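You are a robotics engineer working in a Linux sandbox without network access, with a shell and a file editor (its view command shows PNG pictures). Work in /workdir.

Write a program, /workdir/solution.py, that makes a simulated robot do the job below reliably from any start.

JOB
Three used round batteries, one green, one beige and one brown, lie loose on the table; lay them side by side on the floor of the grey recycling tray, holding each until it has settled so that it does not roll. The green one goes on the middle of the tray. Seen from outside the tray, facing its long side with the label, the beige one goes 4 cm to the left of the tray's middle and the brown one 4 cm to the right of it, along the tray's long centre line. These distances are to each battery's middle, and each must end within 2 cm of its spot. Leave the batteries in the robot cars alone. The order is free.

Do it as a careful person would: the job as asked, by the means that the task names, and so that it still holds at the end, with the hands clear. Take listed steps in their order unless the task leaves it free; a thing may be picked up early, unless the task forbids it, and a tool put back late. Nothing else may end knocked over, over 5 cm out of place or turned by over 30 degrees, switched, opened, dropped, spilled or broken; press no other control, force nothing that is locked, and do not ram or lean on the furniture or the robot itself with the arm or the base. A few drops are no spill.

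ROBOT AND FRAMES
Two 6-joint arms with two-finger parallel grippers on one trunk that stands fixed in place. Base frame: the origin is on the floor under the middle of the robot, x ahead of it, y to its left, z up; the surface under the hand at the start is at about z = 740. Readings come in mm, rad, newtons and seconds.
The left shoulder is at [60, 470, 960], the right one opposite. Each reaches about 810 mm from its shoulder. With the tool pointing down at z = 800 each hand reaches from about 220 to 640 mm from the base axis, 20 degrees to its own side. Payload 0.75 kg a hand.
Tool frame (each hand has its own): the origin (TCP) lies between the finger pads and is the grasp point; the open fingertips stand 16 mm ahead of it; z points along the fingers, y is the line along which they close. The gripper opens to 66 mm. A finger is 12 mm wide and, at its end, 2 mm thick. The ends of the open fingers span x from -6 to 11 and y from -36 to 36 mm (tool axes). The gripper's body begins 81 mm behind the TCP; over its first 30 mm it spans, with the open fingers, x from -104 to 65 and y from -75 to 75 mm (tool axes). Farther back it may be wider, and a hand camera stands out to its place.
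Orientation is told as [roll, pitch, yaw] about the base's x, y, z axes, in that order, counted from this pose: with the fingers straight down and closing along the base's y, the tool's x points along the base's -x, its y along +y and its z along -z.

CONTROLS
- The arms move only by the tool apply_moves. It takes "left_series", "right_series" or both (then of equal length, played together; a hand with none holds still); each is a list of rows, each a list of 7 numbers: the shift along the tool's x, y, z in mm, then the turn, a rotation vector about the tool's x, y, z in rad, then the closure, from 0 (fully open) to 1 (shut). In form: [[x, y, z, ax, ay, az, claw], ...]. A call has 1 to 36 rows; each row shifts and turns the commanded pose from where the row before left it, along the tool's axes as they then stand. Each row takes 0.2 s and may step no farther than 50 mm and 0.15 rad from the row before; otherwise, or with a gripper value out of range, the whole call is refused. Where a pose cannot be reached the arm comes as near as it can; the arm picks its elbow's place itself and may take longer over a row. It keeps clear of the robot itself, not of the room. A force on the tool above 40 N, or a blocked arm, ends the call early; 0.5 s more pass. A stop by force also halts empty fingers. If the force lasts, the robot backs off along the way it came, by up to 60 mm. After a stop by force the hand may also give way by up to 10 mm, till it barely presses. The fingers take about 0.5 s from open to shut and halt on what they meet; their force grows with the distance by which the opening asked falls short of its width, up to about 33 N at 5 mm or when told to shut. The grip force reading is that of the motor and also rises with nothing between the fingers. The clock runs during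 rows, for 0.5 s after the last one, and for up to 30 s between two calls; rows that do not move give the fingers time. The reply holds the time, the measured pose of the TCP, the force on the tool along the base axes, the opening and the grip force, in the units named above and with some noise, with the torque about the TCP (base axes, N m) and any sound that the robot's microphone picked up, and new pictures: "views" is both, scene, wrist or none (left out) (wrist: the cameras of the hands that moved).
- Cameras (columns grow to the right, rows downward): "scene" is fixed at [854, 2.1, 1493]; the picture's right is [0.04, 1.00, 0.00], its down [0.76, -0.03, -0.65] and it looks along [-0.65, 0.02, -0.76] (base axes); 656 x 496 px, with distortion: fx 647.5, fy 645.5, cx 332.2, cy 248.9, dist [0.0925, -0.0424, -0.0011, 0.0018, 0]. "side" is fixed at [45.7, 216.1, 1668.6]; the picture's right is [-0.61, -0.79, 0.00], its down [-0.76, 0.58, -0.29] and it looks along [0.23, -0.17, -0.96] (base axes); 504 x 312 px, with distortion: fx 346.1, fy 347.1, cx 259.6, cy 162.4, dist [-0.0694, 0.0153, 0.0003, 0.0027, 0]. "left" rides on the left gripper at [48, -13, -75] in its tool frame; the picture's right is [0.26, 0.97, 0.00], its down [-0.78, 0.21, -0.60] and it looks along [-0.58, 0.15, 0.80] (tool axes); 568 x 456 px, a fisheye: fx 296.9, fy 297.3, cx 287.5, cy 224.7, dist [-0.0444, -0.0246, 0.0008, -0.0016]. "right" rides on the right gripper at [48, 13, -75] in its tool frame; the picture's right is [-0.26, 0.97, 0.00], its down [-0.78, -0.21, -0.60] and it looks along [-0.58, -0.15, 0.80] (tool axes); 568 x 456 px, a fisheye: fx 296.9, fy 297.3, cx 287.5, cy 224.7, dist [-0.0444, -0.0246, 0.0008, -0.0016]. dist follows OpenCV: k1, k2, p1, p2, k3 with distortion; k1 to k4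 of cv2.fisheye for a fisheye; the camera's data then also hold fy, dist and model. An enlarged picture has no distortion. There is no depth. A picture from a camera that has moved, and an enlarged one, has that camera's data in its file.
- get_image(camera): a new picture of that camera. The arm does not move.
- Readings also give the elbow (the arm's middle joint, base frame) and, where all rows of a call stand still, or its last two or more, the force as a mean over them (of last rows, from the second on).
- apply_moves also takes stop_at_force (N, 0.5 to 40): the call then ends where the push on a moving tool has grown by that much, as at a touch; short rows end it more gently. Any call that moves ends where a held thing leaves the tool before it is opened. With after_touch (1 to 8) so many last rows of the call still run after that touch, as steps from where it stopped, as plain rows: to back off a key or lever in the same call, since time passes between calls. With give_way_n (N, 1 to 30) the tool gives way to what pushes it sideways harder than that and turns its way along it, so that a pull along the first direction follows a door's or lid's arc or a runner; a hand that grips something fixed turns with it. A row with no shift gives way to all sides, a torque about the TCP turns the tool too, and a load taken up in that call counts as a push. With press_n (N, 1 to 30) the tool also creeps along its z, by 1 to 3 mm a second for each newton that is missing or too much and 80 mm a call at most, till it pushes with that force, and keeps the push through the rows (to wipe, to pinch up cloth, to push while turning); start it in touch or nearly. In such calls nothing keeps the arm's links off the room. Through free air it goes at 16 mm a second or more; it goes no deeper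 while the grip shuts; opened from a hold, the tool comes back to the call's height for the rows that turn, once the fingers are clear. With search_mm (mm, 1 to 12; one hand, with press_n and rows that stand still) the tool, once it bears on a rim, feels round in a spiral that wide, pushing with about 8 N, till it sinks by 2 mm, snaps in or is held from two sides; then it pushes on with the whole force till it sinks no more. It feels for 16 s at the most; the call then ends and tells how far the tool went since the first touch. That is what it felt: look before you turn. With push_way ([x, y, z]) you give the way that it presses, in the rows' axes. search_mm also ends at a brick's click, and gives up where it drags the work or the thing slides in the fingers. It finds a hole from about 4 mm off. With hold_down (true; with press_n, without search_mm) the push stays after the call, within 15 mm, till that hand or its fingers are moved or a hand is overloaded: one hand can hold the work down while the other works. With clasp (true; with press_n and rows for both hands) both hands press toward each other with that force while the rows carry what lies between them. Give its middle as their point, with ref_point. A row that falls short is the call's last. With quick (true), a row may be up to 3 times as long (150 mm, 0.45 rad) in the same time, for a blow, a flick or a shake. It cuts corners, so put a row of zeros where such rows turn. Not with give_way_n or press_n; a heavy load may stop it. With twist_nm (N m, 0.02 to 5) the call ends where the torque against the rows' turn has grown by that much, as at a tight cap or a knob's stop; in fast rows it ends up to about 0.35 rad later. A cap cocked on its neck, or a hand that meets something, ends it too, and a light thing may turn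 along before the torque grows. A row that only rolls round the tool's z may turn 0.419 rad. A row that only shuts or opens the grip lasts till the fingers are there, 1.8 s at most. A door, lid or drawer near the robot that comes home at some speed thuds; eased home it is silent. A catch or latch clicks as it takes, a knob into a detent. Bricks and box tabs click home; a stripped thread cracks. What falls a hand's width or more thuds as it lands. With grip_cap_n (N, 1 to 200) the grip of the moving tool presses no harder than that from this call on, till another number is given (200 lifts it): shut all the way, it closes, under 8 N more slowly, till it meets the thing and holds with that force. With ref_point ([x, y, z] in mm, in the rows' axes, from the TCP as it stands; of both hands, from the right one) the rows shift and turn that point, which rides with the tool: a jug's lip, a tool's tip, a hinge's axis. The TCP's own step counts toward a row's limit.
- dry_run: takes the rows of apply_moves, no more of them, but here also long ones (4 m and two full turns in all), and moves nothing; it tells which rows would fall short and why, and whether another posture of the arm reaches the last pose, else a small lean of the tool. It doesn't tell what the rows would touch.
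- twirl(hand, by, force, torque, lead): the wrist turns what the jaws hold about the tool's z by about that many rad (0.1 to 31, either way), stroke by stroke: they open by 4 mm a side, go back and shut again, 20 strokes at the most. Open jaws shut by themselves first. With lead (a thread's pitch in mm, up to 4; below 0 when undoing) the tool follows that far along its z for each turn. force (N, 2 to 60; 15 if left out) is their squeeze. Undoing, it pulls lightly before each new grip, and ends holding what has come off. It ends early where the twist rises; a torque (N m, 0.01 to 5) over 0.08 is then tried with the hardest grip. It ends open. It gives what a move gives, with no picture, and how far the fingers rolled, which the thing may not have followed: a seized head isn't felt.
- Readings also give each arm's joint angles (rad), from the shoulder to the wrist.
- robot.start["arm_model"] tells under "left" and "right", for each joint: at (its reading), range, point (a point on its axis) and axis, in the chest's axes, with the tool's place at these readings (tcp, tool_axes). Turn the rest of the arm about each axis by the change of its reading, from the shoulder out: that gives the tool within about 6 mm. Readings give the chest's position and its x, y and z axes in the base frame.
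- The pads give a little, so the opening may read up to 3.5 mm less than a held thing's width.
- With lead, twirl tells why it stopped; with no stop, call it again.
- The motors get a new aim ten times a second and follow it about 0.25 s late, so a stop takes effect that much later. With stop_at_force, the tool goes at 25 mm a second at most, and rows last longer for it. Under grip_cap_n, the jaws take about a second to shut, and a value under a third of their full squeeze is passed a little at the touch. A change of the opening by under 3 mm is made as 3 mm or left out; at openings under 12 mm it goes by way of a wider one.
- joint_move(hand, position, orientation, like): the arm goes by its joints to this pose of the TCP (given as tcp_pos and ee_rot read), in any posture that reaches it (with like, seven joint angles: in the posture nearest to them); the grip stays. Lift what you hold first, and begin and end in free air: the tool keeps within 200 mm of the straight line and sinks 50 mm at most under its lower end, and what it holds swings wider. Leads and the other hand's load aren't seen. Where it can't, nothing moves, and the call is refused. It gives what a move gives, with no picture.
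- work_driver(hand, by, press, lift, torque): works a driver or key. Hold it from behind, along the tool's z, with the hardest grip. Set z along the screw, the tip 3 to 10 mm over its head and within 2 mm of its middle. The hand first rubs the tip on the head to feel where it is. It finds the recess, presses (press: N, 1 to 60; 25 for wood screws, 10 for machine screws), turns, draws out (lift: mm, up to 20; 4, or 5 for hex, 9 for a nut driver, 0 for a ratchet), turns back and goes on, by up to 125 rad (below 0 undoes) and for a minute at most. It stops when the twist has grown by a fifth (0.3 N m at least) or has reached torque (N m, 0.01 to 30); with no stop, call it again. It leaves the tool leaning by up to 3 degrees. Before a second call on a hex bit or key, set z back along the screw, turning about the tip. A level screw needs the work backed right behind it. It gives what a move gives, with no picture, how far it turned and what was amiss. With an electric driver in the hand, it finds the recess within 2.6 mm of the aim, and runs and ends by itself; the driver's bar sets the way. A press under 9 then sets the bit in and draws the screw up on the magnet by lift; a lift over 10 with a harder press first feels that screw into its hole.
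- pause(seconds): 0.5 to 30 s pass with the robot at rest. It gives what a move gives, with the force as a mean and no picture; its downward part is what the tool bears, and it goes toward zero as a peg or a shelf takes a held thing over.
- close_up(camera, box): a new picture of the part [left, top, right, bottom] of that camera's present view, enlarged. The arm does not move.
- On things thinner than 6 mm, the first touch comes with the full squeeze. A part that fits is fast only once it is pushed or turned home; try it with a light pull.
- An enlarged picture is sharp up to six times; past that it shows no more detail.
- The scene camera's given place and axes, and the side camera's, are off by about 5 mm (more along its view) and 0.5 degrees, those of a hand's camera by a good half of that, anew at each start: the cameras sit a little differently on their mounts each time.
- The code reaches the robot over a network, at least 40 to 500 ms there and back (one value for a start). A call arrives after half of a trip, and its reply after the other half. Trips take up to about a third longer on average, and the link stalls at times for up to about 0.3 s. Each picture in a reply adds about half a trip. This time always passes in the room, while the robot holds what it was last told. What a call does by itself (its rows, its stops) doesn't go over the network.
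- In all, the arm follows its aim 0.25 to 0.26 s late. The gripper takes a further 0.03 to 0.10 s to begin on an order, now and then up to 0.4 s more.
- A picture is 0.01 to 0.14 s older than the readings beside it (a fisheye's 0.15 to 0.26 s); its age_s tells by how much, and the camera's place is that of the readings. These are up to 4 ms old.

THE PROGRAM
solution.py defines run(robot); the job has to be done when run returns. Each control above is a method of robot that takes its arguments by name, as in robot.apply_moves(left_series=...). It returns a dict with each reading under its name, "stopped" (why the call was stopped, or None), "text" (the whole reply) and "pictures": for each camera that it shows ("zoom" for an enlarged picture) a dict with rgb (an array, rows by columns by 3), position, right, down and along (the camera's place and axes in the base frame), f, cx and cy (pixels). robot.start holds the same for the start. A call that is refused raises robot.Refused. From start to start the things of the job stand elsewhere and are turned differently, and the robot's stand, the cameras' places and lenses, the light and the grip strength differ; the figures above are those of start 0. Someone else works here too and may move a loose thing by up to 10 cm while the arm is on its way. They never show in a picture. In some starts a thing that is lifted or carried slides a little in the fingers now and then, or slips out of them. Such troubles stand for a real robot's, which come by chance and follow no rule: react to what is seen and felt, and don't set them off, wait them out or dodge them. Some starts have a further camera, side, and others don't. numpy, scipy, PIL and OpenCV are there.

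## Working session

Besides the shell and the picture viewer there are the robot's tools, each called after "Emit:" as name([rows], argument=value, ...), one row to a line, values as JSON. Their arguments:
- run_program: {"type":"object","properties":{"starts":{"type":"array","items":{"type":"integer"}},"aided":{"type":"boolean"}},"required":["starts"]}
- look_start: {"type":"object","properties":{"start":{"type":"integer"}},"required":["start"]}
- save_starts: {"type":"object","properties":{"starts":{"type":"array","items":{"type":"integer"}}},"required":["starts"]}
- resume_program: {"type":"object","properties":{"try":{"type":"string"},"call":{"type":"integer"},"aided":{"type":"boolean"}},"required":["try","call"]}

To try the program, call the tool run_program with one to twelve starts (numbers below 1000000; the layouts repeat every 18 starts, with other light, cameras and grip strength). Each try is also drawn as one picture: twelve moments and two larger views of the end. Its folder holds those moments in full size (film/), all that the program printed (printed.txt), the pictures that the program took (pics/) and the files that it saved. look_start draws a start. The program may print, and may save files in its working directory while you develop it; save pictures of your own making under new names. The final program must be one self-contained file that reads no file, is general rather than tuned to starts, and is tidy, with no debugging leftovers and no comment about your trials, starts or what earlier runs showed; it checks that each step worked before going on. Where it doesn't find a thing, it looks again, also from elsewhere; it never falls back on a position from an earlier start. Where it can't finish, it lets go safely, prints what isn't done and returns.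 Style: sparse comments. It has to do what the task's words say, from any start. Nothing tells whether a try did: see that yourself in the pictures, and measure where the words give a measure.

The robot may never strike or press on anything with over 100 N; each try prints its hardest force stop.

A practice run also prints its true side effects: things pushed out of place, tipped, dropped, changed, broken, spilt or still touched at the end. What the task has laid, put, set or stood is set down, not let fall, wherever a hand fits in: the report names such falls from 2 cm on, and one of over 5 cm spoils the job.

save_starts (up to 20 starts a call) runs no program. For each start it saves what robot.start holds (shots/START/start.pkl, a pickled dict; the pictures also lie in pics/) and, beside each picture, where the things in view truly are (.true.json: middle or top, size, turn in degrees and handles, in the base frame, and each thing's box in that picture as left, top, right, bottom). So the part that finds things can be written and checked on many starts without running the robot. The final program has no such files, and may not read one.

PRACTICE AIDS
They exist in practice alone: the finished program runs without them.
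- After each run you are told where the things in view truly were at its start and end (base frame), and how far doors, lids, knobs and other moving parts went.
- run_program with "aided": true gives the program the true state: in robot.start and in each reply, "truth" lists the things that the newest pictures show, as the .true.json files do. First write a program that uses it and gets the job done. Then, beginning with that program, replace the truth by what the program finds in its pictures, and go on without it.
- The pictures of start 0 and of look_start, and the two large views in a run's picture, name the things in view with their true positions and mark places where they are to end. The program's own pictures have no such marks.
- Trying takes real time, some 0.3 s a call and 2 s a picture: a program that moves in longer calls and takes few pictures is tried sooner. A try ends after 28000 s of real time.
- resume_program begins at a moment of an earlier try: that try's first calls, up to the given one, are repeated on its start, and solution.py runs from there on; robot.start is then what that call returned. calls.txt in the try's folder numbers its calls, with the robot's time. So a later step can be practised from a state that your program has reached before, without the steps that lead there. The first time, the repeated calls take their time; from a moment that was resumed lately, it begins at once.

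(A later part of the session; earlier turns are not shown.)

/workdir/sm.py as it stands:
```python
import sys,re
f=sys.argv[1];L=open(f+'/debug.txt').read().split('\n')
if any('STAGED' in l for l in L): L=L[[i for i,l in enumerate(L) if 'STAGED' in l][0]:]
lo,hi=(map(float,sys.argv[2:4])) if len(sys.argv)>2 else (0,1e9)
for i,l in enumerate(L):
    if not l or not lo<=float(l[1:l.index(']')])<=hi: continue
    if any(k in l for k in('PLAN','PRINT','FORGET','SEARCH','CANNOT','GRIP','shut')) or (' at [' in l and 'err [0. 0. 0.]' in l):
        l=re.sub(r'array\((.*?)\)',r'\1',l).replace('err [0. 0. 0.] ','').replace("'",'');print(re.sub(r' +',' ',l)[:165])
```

Emit:
run_program(starts=[118,136,131,123,128,126])

```text
start 118: the program ran to its end; ended at 371 s after 251 calls; force stops 0; side effects: none; picture: runs/023_start118/film.png
truly, at the start (base frame, mm): rechargeable battery middle [298.0, -141.0, 747.0], turned -90.0 degrees; grey recycling tray floor top [272.0, 65.0, 742.0], turned -177.0 degrees; alkaline battery middle [319.0, 337.0, 747.0], turned -90.0 degrees; alkaline battery middle [251.0, -70.0, 747.0], turned -90.0 degrees; grey recycling tray middle [272.0, 65.0, 751.0], turned -177.0 degrees; empty tape core middle [421.0, -105.0, 749.0], turned -90.0 degrees; marker pen middle [416.0, 310.0, 749.0], turned -70.0 degrees; pliers middle [413.0, 130.0, 748.0], turned -98.0 degrees; insulating tape middle [476.0, -40.0, 749.0], turned -90.0 degrees; tester plunger middle [461.0, -173.0, 759.0], slid to -0.0 (shut 0.0, open 8.0); battery tester middle [461.0, -215.0, 753.0], turned -90.0 degrees; cross screwdriver middle [411.0, 480.0, 755.0], turned -78.0 degrees
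truly, at the end (base frame, mm): rechargeable battery middle [273.0, 62.0, 751.0], turned -86.0 degrees; grey recycling tray floor top [273.0, 66.0, 742.0], turned -177.0 degrees; alkaline battery middle [312.0, 64.0, 751.0], turned -85.0 degrees; alkaline battery middle [235.0, 62.0, 751.0], turned -87.0 degrees; cross screwdriver middle [411.0, 480.0, 755.0], turned -78.0 degrees; marker pen middle [416.0, 310.0, 749.0], turned -70.0 degrees; sponge middle [385.0, -590.0, 756.0]; blue battery tray middle [505.0, -400.0, 751.0], turned -90.0 degrees; battery tester middle [461.0, -215.0, 753.0], turned -90.0 degrees; sprung charger contact middle [499.0, -637.0, 760.0], slid to -0.0 (shut 0.0, open 3.0); charger lid middle [524.0, -655.0, 772.0], turned to -0.0 degrees (shut 0.0, open 105.0); tester plunger middle [461.0, -173.0, 759.0], slid to -0.0 (shut 0.0, open 8.0); battery charger middle [520.0, -655.0, 754.0], turned -90.0 degrees; pliers middle [413.0, 130.0, 748.0], turned -98.0 degrees; iron cord middle [633.0, -525.0, 748.0]; test wheel middle [655.0, -326.0, 790.0], turned to -0.0 degrees (shut 0.0, open 360.0)
truly, parts that move: tester plunger slides from 0 (shut) to 8 (open) mm: -0 at the start, -0 to -0 on the way, -0 at the end; kitchen scale tare button slides from 0 (shut) to 2 (open) mm: -0 at the start, -0 to -0 on the way, -0 at the end; charger lid turns from 0 (shut) to 105 (open) degrees: -0 at the start, -0 to -0 on the way, -0 at the end; test wheel turns from 0 (shut) to 360 (open) degrees: -0 at the start, -0 to -0 on the way, -0 at the end; drive wheel turns from 0 (shut) to 360 (open) degrees: -0 at the start, -0 to -0 on the way, -0 at the end; sprung charger contact slides from 0 (shut) to 3 (open) mm: -0 at the start, -0 to -0 on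 the way, -0 at the end
Setback: the green battery is not where it was seen
All three batteries are laid.

start 136: the program ran to its end; ended at 251 s after 170 calls; force stops 0; side effects: none; picture: runs/023_start136/film.png
truly, at the start (base frame, mm): rechargeable battery middle [298.0, -141.0, 747.0], turned -90.0 degrees; grey recycling tray floor top [272.0, 65.0, 742.0], turned -177.0 degrees; alkaline battery middle [319.0, 337.0, 747.0], turned -90.0 degrees; alkaline battery middle [251.0, -70.0, 747.0], turned -90.0 degrees; grey recycling tray middle [272.0, 65.0, 751.0], turned -177.0 degrees; empty tape core middle [421.0, -105.0, 749.0], turned -90.0 degrees; insulating tape middle [476.0, -40.0, 749.0], turned -90.0 degrees; tester plunger middle [461.0, -173.0, 759.0], slid to -0.0 (shut 0.0, open 8.0); battery tester middle [461.0, -215.0, 753.0], turned -90.0 degrees; marker pen middle [416.0, 310.0, 749.0], turned -70.0 degrees; pliers middle [413.0, 130.0, 748.0], turned -98.0 degrees; cross screwdriver middle [411.0, 480.0, 755.0], turned -78.0 degrees; blue battery tray middle [505.0, -400.0, 751.0], turned -90.0 degrees
truly, at the end (base frame, mm): rechargeable battery middle [271.0, 64.0, 751.0], turned -86.0 degrees; grey recycling tray floor top [272.0, 64.0, 742.0], turned -177.0 degrees; alkaline battery middle [312.0, 66.0, 751.0], turned -86.0 degrees; alkaline battery middle [232.0, 63.0, 751.0], turned -88.0 degrees; cross screwdriver middle [411.0, 480.0, 755.0], turned -78.0 degrees; marker pen middle [416.0, 310.0, 749.0], turned -70.0 degrees; sponge middle [385.0, -590.0, 756.0]; blue battery tray middle [505.0, -400.0, 751.0], turned -90.0 degrees; battery tester middle [461.0, -215.0, 753.0],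 turned -90.0 degrees; sprung charger contact middle [499.0, -637.0, 760.0], slid to -0.0 (shut 0.0, open 3.0); charger lid middle [524.0, -655.0, 772.0], turned to -0.0 degrees (shut 0.0, open 105.0); tester plunger middle [461.0, -173.0, 759.0], slid to -0.0 (shut 0.0, open 8.0); battery charger middle [520.0, -655.0, 754.0], turned -90.0 degrees; pliers middle [413.0, 130.0, 748.0], turned -98.0 degrees; iron cord middle [633.0, -525.0, 748.0]; test wheel middle [655.0, -326.0, 790.0], turned to -0.0 degrees (shut 0.0, open 360.0)
truly, parts that move: tester plunger slides from 0 (shut) to 8 (open) mm: -0 at the start, -0 to -0 on the way, -0 at the end; kitchen scale tare button slides from 0 (shut) to 2 (open) mm: -0 at the start, -0 to -0 on the way, -0 at the end; test wheel turns from 0 (shut) to 360 (open) degrees: -0 at the start, -0 to -0 on the way, -0 at the end; charger lid turns from 0 (shut) to 105 (open) degrees: -0 at the start, -0 to -0 on the way, -0 at the end; sprung charger contact slides from 0 (shut) to 3 (open) mm: -0 at the start, -0 to -0 on the way, -0 at the end
All three batteries are laid.

start 131: the program ran to its end; ended at 257 s after 176 calls; force stops 0; side effects: none; picture: runs/023_start131/film.png
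truly, at the start (base frame, mm): rechargeable battery middle [419.0, -114.0, 747.0], turned -90.0 degrees; grey recycling tray floor top [348.0, 19.0, 742.0], turned -9.0 degrees; alkaline battery middle [313.0, 357.0, 747.0], turned -90.0 degrees; alkaline battery middle [371.0, -202.0, 747.0], turned -90.0 degrees; empty tape core middle [489.0, -155.0, 749.0], turned -90.0 degrees; tester plunger middle [529.0, -223.0, 759.0], slid to -0.0 (shut 0.0, open 8.0); insulating tape middle [544.0, -90.0, 749.0], turned -90.0 degrees; grey recycling tray middle [348.0, 19.0, 751.0], turned -9.0 degrees; battery tester middle [529.0, -265.0, 753.0], turned -90.0 degrees; marker pen middle [484.0, 260.0, 749.0], turned -70.0 degrees; pliers middle [481.0, 80.0, 748.0], turned -98.0 degrees; cross screwdriver middle [479.0, 430.0, 755.0], turned -78.0 degrees; blue battery tray middle [605.0, -450.0, 751.0], turned -90.0 degrees
truly, at the end (base frame, mm): rechargeable battery middle [352.0, 14.0, 751.0], turned -99.0 degrees; grey recycling tray floor top [348.0, 19.0, 742.0], turned -9.0 degrees; alkaline battery middle [314.0, 28.0, 751.0], turned -100.0 degrees; alkaline battery middle [388.0, 8.0, 751.0], turned -98.0 degrees; cross screwdriver middle [479.0, 430.0, 755.0], turned -78.0 degrees; marker pen middle [484.0, 260.0, 749.0], turned -70.0 degrees; kitchen scale tare button middle [374.0, 685.0, 759.0], slid to -0.0 (shut 0.0, open 2.0); battery tester middle [529.0, -265.0, 753.0], turned -90.0 degrees; sponge middle [485.0, -640.0, 756.0]; blue battery tray middle [605.0, -450.0, 751.0], turned -90.0 degrees; tester plunger middle [529.0, -223.0, 759.0], slid to -0.0 (shut 0.0, open 8.0); empty tape core middle [489.0, -155.0, 749.0], turned -90.0 degrees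; kitchen scale middle [460.0, 740.0, 749.0], turned -90.0 degrees; sprung charger contact middle [599.0, -687.0, 760.0], slid to -0.0 (shut 0.0, open 3.0); pliers middle [481.0, 80.0, 748.0], turned -98.0 degrees; charger lid middle [624.0, -705.0, 772.0], turned to -0.0 degrees (shut 0.0, open 105.0)
truly, parts that move: tester plunger slides from 0 (shut) to 8 (open) mm: -0 at the start, -0 to -0 on the way, -0 at the end; kitchen scale tare button slides from 0 (shut) to 2 (open) mm: -0 at the start, -0 to -0 on the way, -0 at the end; charger lid turns from 0 (shut) to 105 (open) degrees: -0 at the start, -0 to -0 on the way, -0 at the end; drive wheel turns from 0 (shut) to 360 (open) degrees: -0 at the start, -0 to -0 on the way, -0 at the end; test wheel turns from 0 (shut) to 360 (open) degrees: -0 at the start, -0 to -0 on the way, -0 at the end; sprung charger contact slides from 0 (shut) to 3 (open) mm: -0 at the start, -0 to -0 on the way, -0 at the end
All three batteries are laid.

start 123: the program ran to its end; ended at 334 s after 187 calls; force stops 0; side effects: none; picture: runs/023_start123/film.png
truly, at the start (base frame, mm): rechargeable battery middle [343.0, -57.0, 747.0], turned -90.0 degrees; grey recycling tray floor top [308.0, 139.0, 742.0], turned -163.0 degrees; alkaline battery middle [361.0, 387.0, 747.0], turned -90.0 degrees; alkaline battery middle [386.0, -36.0, 747.0], turned -90.0 degrees; marker pen middle [479.0, 310.0, 749.0], turned -70.0 degrees; cross screwdriver middle [474.0, 480.0, 755.0], turned -78.0 degrees; grey recycling tray middle [308.0, 139.0, 751.0], turned -163.0 degrees; empty tape core middle [484.0, -105.0, 749.0], turned -90.0 degrees; insulating tape middle [539.0, -40.0, 749.0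], turned -90.0 degrees; tester plunger middle [524.0, -173.0, 759.0], slid to -0.0 (shut 0.0, open 8.0); pliers middle [476.0, 130.0, 748.0], turned -98.0 degrees; battery tester middle [524.0, -215.0, 753.0], turned -90.0 degrees; computer power plug middle [751.0, 362.0, 744.0], turned -54.0 degrees; jumper wire middle [796.0, 411.0, 774.0]; jumper wire middle [821.0, 376.0, 810.0]; jumper wire middle [836.0, 395.0, 802.0]
truly, at the end (base frame, mm): rechargeable battery middle [308.0, 139.0, 751.0], turned -76.0 degrees; grey recycling tray floor top [309.0, 138.0, 742.0], turned -163.0 degrees; alkaline battery middle [348.0, 151.0, 751.0], turned -74.0 degrees; alkaline battery middle [270.0, 132.0, 751.0], turned -76.0 degrees; cross screwdriver middle [474.0, 480.0, 755.0], turned -78.0 degrees; sponge middle [435.0, -590.0, 756.0]; marker pen middle [479.0, 310.0, 749.0], turned -70.0 degrees; blue battery tray middle [555.0, -400.0, 751.0], turned -90.0 degrees; battery tester middle [524.0, -215.0, 753.0], turned -90.0 degrees; grey recycling tray middle [309.0, 138.0, 751.0], turned -163.0 degrees; sprung charger contact middle [549.0, -637.0, 760.0], slid to -0.0 (shut 0.0, open 3.0); kitchen scale tare button middle [324.0, 735.0, 759.0], slid to -0.0 (shut 0.0, open 2.0); tester plunger middle [524.0, -173.0, 759.0], slid to -0.0 (shut 0.0, open 8.0); charger lid middle [574.0, -655.0, 772.0], turned to -0.0 degrees (shut 0.0, open 105.0); pliers middle [476.0, 130.0, 748.0], turned -98.0 degrees; battery charger middle [570.0, -655.0, 754.0], turned -90.0 degrees
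truly, parts that move: tester plunger slides from 0 (shut) to 8 (open) mm: -0 at the start, -0 to -0 on the way, -0 at the end; kitchen scale tare button slides from 0 (shut) to 2 (open) mm: -0 at the start, -0 to -0 on the way, -0 at the end; charger lid turns from 0 (shut) to 105 (open) degrees: -0 at the start, -0 to -0 on the way, -0 at the end; drive wheel turns from 0 (shut) to 360 (open) degrees: -0 at the start, -0 to -0 on the way, -0 at the end; sprung charger contact slides from 0 (shut) to 3 (open) mm: -0 at the start, -0 to -0 on the way, -0 at the end
All three batteries are laid.

start 128: the program ran to its end; ended at 257 s after 185 calls; force stops 0; side effects: none; picture: runs/023_start128/film.png
truly, at the start (base frame, mm): rechargeable battery middle [290.0, -167.0, 747.0], turned -90.0 degrees; grey recycling tray floor top [290.0, 31.0, 742.0], turned -105.0 degrees; alkaline battery middle [339.0, 169.0, 747.0], turned -90.0 degrees; alkaline battery middle [343.0, -218.0, 747.0], turned -90.0 degrees; empty tape core middle [431.0, -205.0, 749.0], turned -90.0 degrees; tester plunger middle [471.0, -273.0, 759.0], slid to -0.0 (shut 0.0, open 8.0); grey recycling tray middle [290.0, 31.0, 751.0], turned -105.0 degrees; pliers middle [423.0, 30.0, 748.0], turned -98.0 degrees; battery tester middle [471.0, -315.0, 753.0], turned -90.0 degrees; insulating tape middle [486.0, -140.0, 749.0], turned -90.0 degrees; marker pen middle [426.0, 210.0, 749.0], turned -70.0 degrees; cross screwdriver middle [421.0, 380.0, 755.0], turned -77.0 degrees; blue battery tray middle [555.0, -500.0, 751.0], turned -90.0 degrees; test wheel middle [705.0, -426.0, 790.0], turned to -0.0 degrees (shut 0.0, open 360.0); motor test rig middle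 [725.0, -400.0, 770.0], turned -90.0 degrees; drive wheel middle [781.0, -189.0, 773.0], turned to -0.0 degrees (shut 0.0, open 360.0)
truly, at the end (base frame, mm): rechargeable battery middle [287.0, 36.0, 751.0], turned 165.0 degrees; grey recycling tray floor top [290.0, 31.0, 742.0], turned -105.0 degrees; alkaline battery middle [298.0, 68.0, 751.0], turned -16.0 degrees; alkaline battery middle [275.0, -6.0, 751.0], turned 164.0 degrees; cross screwdriver middle [421.0, 380.0, 755.0], turned -77.0 degrees; battery tester middle [471.0, -315.0, 753.0], turned -90.0 degrees; tester plunger middle [471.0, -273.0, 759.0], slid to -0.0 (shut 0.0, open 8.0); kitchen scale tare button middle [324.0, 635.0, 759.0], slid to -0.0 (shut 0.0, open 2.0); blue battery tray middle [555.0, -500.0, 751.0], turned -90.0 degrees; marker pen middle [426.0, 210.0, 749.0], turned -70.0 degrees; empty tape core middle [431.0, -205.0, 749.0], turned -90.0 degrees; sponge middle [435.0, -690.0, 756.0]; kitchen scale middle [410.0, 690.0, 749.0], turned -90.0 degrees; insulating tape middle [486.0, -140.0, 749.0], turned -90.0 degrees; test wheel middle [705.0, -426.0, 790.0], turned to -0.0 degrees (shut 0.0, open 360.0); sprung charger contact middle [549.0, -737.0, 760.0], slid to -0.0 (shut 0.0, open 3.0)
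truly, parts that move: tester plunger slides from 0 (shut) to 8 (open) mm: -0 at the start, -0 to -0 on the way, -0 at the end; test wheel turns from 0 (shut) to 360 (open) degrees: -0 at the start, -0 to -0 on the way, -0 at the end; drive wheel turns from 0 (shut) to 360 (open) degrees: -0 at the start, -0 to -0 on the way, -0 at the end; kitchen scale tare button slides from 0 (shut) to 2 (open) mm: -0 at the start, -0 to -0 on the way, -0 at the end; sprung charger contact slides from 0 (shut) to 3 (open) mm: -0 at the start, -0 to -0 on the way, -0 at the end
Setback: the beige battery is not where it was seen
All three batteries are laid.

start 126: the program ran to its end; ended at 363 s after 216 calls; force stops 0; side effects: none; picture: runs/023_start126/film.png
truly, at the start (base frame, mm): rechargeable battery middle [395.0, -143.0, 747.0], turned -90.0 degrees; grey recycling tray floor top [369.0, 47.0, 742.0], turned 64.0 degrees; alkaline battery middle [301.0, 274.0, 747.0], turned -90.0 degrees; alkaline battery middle [513.0, -189.0, 747.0], turned -90.0 degrees; grey recycling tray middle [369.0, 47.0, 751.0], turned 64.0 degrees; pliers middle [577.0, 137.0, 748.0], turned -98.0 degrees; marker pen middle [580.0, 317.0, 749.0], turned -70.0 degrees; empty tape core middle [585.0, -98.0, 749.0], turned -90.0 degrees; tester plunger middle [625.0, -166.0, 759.0], slid to -0.0 (shut 0.0, open 8.0); battery tester middle [625.0, -208.0, 753.0], turned -90.0 degrees; insulating tape middle [640.0, -33.0, 749.0], turned -90.0 degrees; blue battery tray middle [605.0, -450.0, 751.0], turned -90.0 degrees; cross screwdriver middle [575.0, 487.0, 755.0], turned -78.0 degrees
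truly, at the end (base frame, mm): rechargeable battery middle [371.0, 46.0, 751.0], turned 152.0 degrees; grey recycling tray floor top [369.0, 46.0, 742.0], turned 64.0 degrees; alkaline battery middle [351.0, 8.0, 751.0], turned -25.0 degrees; alkaline battery middle [388.0, 81.0, 751.0], turned -25.0 degrees; cross screwdriver middle [575.0, 487.0, 755.0], turned -78.0 degrees; sponge middle [485.0, -640.0, 756.0]; marker pen middle [580.0, 317.0, 749.0], turned -70.0 degrees; blue battery tray middle [605.0, -450.0, 751.0], turned -90.0 degrees; kitchen scale middle [460.0, 740.0, 749.0], turned -90.0 degrees; sprung charger contact middle [599.0, -687.0, 760.0], slid to -0.0 (shut 0.0, open 3.0); pliers middle [577.0, 137.0, 748.0], turned -98.0 degrees; battery tester middle [625.0, -208.0, 753.0], turned -90.0 degrees; grey recycling tray middle [369.0, 46.0, 751.0], turned 64.0 degrees; tester plunger middle [625.0, -166.0, 759.0], slid to -0.0 (shut 0.0, open 8.0); charger lid middle [624.0, -705.0, 772.0], turned to -0.0 degrees (shut 0.0, open 105.0); battery charger middle [620.0, -705.0, 754.0], turned -90.0 degrees
truly, parts that move: tester plunger slides from 0 (shut) to 8 (open) mm: -0 at the start, -0 to -0 on the way, -0 at the end; kitchen scale tare button slides from 0 (shut) to 2 (open) mm: -0 at the start, -0 to -0 on the way, -0 at the end; charger lid turns from 0 (shut) to 105 (open) degrees: -0 at the start, -0 to -0 on the way, -0 at the end; test wheel turns from 0 (shut) to 360 (open) degrees: -0 at the start, -0 to -0 on the way, -0 at the end; drive wheel turns from 0 (shut) to 360 (open) degrees: -0 at the start, -0 to -0 on the way, -0 at the end; sprung charger contact slides from 0 (shut) to 3 (open) mm: -0 at the start, -0 to -0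 on the way, -0 at the end
All three batteries are laid.
```

```bash
cd /workdir; for s in 118 128 126 123; do echo "== $s"; python sm.py runs/023_start$s; done; grep -B12 -A3 "not where" runs/023_start118/debug.txt | cut -c1-200;  grep -B12 -A3 "not where" runs/023_start128/debug.txt | cut -c1-200
```

```text
== 118
[26] PLAN (beige, left, 0.1, 0, [ 0., -0.], -90, [ 0., -0.], -87, None, 0.0, [0., 0.], 34, 0.0)
[34] GRIP 0.0 [0. 0.] 34 0.0 room 216.0
[54] #7 at [317.7 333.3 747.8] gap 34 sag -1.2 {beige: [317. 334.4] 87d s0.87 off[-1.1 -0.8]} 
[57] shut [318.4 332.9 748.1] gap 13.2
[97] PLAN (green, right, 0.5, -6, [ 6. , -0.3], 87, [6. , 0.1], 91, None, 0.0, [0., 0.], 34, 0.0)
[120] FORGET green [ 299.8 -133.3] 85d s0.89
[120] PRINT Setback: the green battery is not where it was seen
[125] PLAN (brown, right, 12.1, -6, [6.6, 8.6], 86, [ 5.7, 18.1], 90, None, 0.0, [0., 0.], 34, 0.0)
[139] GRIP 0.0 [0. 0.] 34 0.0 room 53.8
[154] #29 at [252.3 -64.8 750. ] gap 34 sag -1.7 {brown: [253.1 -62.9] 86d s0.75 off[-1.9 0.7]} {beige}
[157] shut [253. -64. 750.1] gap 13.0
[206] PLAN (green, right, 13.8, 18, [ 0.5, 18. ], -1, [-15.6, 9. ], 60, [270. -48.] 60d s1.00, 1.57, [0., 0.], 63, 6.0)
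[219] GRIP 1.57 [0. 0.] 63 6.0 room 184.2
[236] #43 at [ 219.5 -195. 747.3] gap 63 sag -3.6 {green: [ 215.9 -199.6] 84d s0.71 off[ 4.9 -3.1]} {brown, beige}
[238] shut [ 219.8 -194.8 747.4] gap 49.1
[282] PLAN (green, left, 0.1, -3, [-1.5, -2.6], -30, [-3., -0.], -90, None, 0.0, [0., 0.], 34, 0.0)
[300] GRIP 0.0 [0. 0.] 34 0.0 room 36.8
[323] #54 at [280.2 -45.1 748.7] gap 34 sag -0.7 {green: [279.6 -45.2] 151d s0.83 off[-0.5 -0.3], beige: [316.5 53.5] 92d s0.57 off[-97.2 39.9]} {brown, beige}
[325] shut [280. -45.2 749.3] gap 13.2
[371] PRINT All three batteries are laid.
== 128
[26] PLAN (beige, left, 0.0, 0, [ 0., -0.], -93, [ 0., -0.], -15, None, 0.0, [0., 0.], 34, 0.0)
[41] FORGET beige [337.8 172.6] 92d s0.93
[41] PRINT Setback: the beige battery is not where it was seen
[46] PLAN (beige, left, 0.0, 0, [ 0., -0.], -93, [ 0., -0.], -15, None, 0.0, [0., 0.], 34, 0.0)
[55] GRIP 0.0 [0. 0.] 34 0.0 room 140.1
[75] #17 at [318.8 261.9 748.2] gap 34 sag -0.9 {beige: [319.7 260.5] 90d s0.90 off[1.4 0.9]} 
[77] shut [318.6 261.6 748.4] gap 13.0
[118] PLAN (brown, right, 0.2, 0, [ 0., -0.], 90, [ 0., -0.], -13, None, 0.0, [0., 0.], 34, 0.0)
[128] GRIP 0.0 [0. 0.] 34 0.0 room 27.6
[146] #27 at [ 342.6 -219.8 748.3] gap 34 sag -0.8 {brown: [ 341.5 -221.3] 92d s0.74 off[ 1.5 -1.2]} {beige}
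[148] shut [ 343.1 -219.5 748.6] gap 13.0
[188] PLAN (green, right, 0.2, 0, [ 0., -0.], 89, [ 0., -0.], -12, None, 0.0, [0., 0.], 34, 0.0)
[199] GRIP 0.0 [0. 0.] 34 0.0 room 110.4
[214] #37 at [ 285.9 -172.4 747.7] gap 34 sag -1.5 {green: [ 288.6 -169.4] 92d s0.75 off[-3. 2.8]} {brown, beige}
[216] shut [ 286.8 -172.4 748.1] gap 13.0
[257] PRINT All three batteries are laid.
== 126
[28] PLAN (beige, left, 0.0, 0, [ 0., -0.], -90, [ 0., -0.], -26, None, 0.0, [0., 0.], 34, 0.0)
[38] GRIP 0.0 [0. 0.] 34 0.0 room 97.1
[58] #7 at [301.1 283.9 747.1] gap 34 sag -2.0 {beige: [302.2 281. ] 87d s0.85 off[2.8 1.3]} 
[60] shut [294. 283.3 747.1] gap 13.0
[105] PLAN (green, right, 5.4, -3, [ 3., -0.], 90, [ 9.3, -8.1], -27, None, 0.0, [0., 0.], 34, 0.0)
[117] GRIP 0.0 [0. 0.] 34 0.0 room 76.4
[140] #17 at [ 393.2 -144.3 748.7] gap 34 sag -0.7 {green: [ 393.2 -142.9] 91d s0.82 off[-1.4 0.1], brown: [ 513. -183.] 84d s0.32 off[ 25.2 123.4]} {beige}
[143] shut [ 394.8 -143.5 748.9] gap 12.8
[190] PLAN (brown, right, 9.3, 0, [ 0., -0.], 87, [ 0., -0.], 120, [342. -84.] 120d s1.00, 0.0, [0., 0.], 34, 0.0)
[204] GRIP 0.0 [0. 0.] 34 0.0 room 151.3
[228] #27 at [ 510. -190.8 747.7] gap 34 sag -1.4 {brown: [ 511.3 -189.8] 90d s0.77 off[-1. 1.2]} {green, beige}
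[230] shut [ 509.5 -191.1 748. ] gap 12.8
[278] PLAN (brown, left, 3.1, -18, [-15.6, -9. ], -60, [ -7.6, -16.3], -25, None, 0.0, [0., 0.], 34, 0.0)
[291] GRIP 0.0 [0. 0.] 34 0.0 room 23.8
[310] #36 at [342.5 -76.5 752.2] gap 34 sag 1.9 {brown: [340.5 -72.9] 118d s0.78 off[-4.1 -0.1]} {green, beige}
[313] shut [342.5 -75.8 751.8] gap 12.8
[362] PRINT All three batteries are laid.
== 123
[29] PLAN (beige, left, 0.1, 0, [ 0., -0.], -87, [ 0., -0.], -74, None, 0.0, [0., 0.], 34, 0.0)
[39] GRIP 0.0 [0. 0.] 34 0.0 room 159.0
[68] #7 at [363.4 392. 748.4] gap 34 sag -0.8 {beige: [362.2 392.4] 96d s0.87 off[-0.6 -1.2]} 
[71] shut [363.2 391.8 748.5] gap 12.9
[127] PLAN (green, left, 1.6, -12, [-12. , -3.1], -90, [-11.2, -4.4], -69, None, 0.0, [0., 0.], 34, 0.0)
[147] GRIP 0.0 [0. 0.] 34 0.0 room 9.9
[173] #20 at [346.2 -40. 747.7] gap 34 sag -3.0 {green: [350. -43.3] 94d s0.87 off[3.5 3.6]} {beige}
[176] shut [346.2 -40.2 748.3] gap 12.7
[229] PLAN (brown, left, 2.3, -12, [-12.1, -2.6], -92, [-12.3, -1.6], -68, None, 0.0, [0., 0.], 34, 0.0)
[249] GRIP 0.0 [0. 0.] 34 0.0 room 119.6
[276] #33 at [391.4 -22.4 748.3] gap 34 sag -2.6 {brown: [391.8 -23.3] 95d s0.90 off[0.9 0.4]} {beige, green}
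[279] shut [390.2 -22.4 748.1] gap 12.9
[333] PRINT All three batteries are laid.
[97] PLAN ('green', 'right', 0.5, -6, array([ 6. , -0.3]), 87, array([6. , 0.1]), 91, None, 0.0, array([0., 0.]), 34, 0.0)
[104]   #13 at [ 292.5 -158.7  823.6] err [ 1.7  2.2 -0.2] gap 66 sag 0.0 {'green': '[ 302.1 -132.9] 86d s0.90 off[-26.5   7.6]', 'brown': '[259.1 -53.5] 88d s0.90 off[-103.8  -37.4]'} {'beige'}
[104]   #14 at [ 292.5 -158.7  823.6] err [ 1.7  2.2 -0.2] gap 66 sag 0.0 {'green': '[ 302.1 -133. ] 85d s0.90 off[-26.3   7.5]', 'brown': '[259.2 -53.7] 88d s0.90 off[-103.5  -37.7]'} {'beige'}
[107]   #15 at [ 304.3 -135.8  825.3] err [2.6 2.  1.6] gap 66 sag 0.0 {'green': '[ 299.8 -133.3] 85d s0.88 off[-2.1 -4.7]'} {'beige'}
[107]   #16 at [ 304.3 -135.8  825.3] err [2.6 2.  1.6] gap 66 sag 0.0 {'green': '[ 299.8 -133.3] 85d s0.89 off[-2.1 -4.7]'} {'beige'}
[112]   #17 at [ 300.8 -134.2  778.1] err [ 1.  -0.9 -0.9] gap 34 sag 0.0 {} {'beige'}
[112]   #18 at [ 300.8 -134.2  778.1] err [ 1.  -0.9 -0.9] gap 34 sag 0.0 {} {'beige'}
[117]   #19 at [ 298.4 -140.2  823.8] err [-1.  -2.2  0.1] gap 66 sag 0.0 {} {'beige'}
[117]   #20 at [ 298.4 -140.2  823.8] err [-1.  -2.2  0.1] gap 66 sag 0.0 {} {'beige'}
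[120]   #21 at [ 301.1 -143.9  873.7] err [ 2.1 -0.7  0.3] gap 66 sag 0.0 {} {'beige'}
[120]   #22 at [ 301.1 -143.9  873.7] err [ 2.1 -0.7  0.3] gap 66 sag 0.0 {} {'beige'}
[120] FORGET green [ 299.8 -133.3] 85d s0.89
[120] PRINT Setback: the green battery is not where it was seen
[125] survey {'tray': '[267.5  54.8] 181d s0.85', 'brown': '[244.2 -84.9] 86d s0.84', 'beige': '[307.5  50.4] 94d s0.93', 'green': '[ 215.6 -191.2] 89d s0.83'} {'beige'}
[125] PLAN ('brown', 'right', 12.1, -6, array([6.6, 8.6]), 86, array([ 5.7, 18.1]), 90, None, 0.0, array([0., 0.]), 34, 0.0)
[134]   #25 at [252.2 -88.9 824.9] err [1.3 1.1 1.7] gap 66 sag 0.0 {'brown': '[254.1 -62. ] 86d s0.96 off[-26.9   0. ]'} {'beige'}
[11] vote None 0.00 [[-0.01, 1.59], [0.0, 0.0]] [289.5  35.3] 75d s0.93
[26] vote left -1.00 [[0.4, 22.52], [0.0, 0.0]] [286.7  32.2] 77d s0.73
[26] PLAN ('beige', 'left', 0.0, 0, array([ 0., -0.]), -93, array([ 0., -0.]), -15, None, 0.0, array([0., 0.]), 34, 0.0)
[30]   #3 at [334.  171.2 824.2] err [-0.1 -0.2  0.2] gap 66 sag 0.0 {'beige': '[337.9 172.6] 93d s0.93 off[-1.1  4. ]'} 
[30]   #4 at [334.  171.2 824.2] err [-0.1 -0.2  0.2] gap 66 sag 0.0 {'beige': '[337.8 172.6] 92d s0.93 off[-1.2  3.9]'} 
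[34]   #5 at [337.2 172.8 778.2] err [-0.6  0.2 -0.8] gap 34 sag 0.0 {} 
[34]   #6 at [337.2 172.8 778.2] err [-0.6  0.2 -0.8] gap 34 sag 0.0 {} 
[38]   #7 at [338.4 171.8 824.3] err [ 0.6 -0.8  0.3] gap 66 sag 0.0 {} 
[38]   #8 at [338.4 171.8 824.3] err [ 0.6 -0.8  0.3] gap 66 sag 0.0 {} 
[41]   #9 at [337.8 172.9 873.7] err [-0.   0.3 -0.3] gap 66 sag 0.0 {} 
[41]   #10 at [337.8 172.9 873.7] err [-0.   0.3 -0.3] gap 66 sag 0.0 {} 
[41] FORGET beige [337.8 172.6] 92d s0.93
[41] PRINT Setback: the beige battery is not where it was seen
[46] survey {'tray': '[289.4  35.4] 255d s0.93', 'green': '[ 284.1 -161.7] 89d s0.87', 'brown': '[ 335.9 -212.1] 90d s0.91', 'beige': '[316.8 263.8] 87d s0.83'} set()
[46] PLAN ('beige', 'left', 0.0, 0, array([ 0., -0.]), -93, array([ 0., -0.]), -15, None, 0.0, array([0., 0.]), 34, 0.0)
[52]   #13 at [318.7 262.2 825.7] err [ 1.9 -1.6  1.7] gap 66 sag 0.0 {'beige': '[319.4 265.6] 92d s0.93 off[-3.4  0.8]'} 
```

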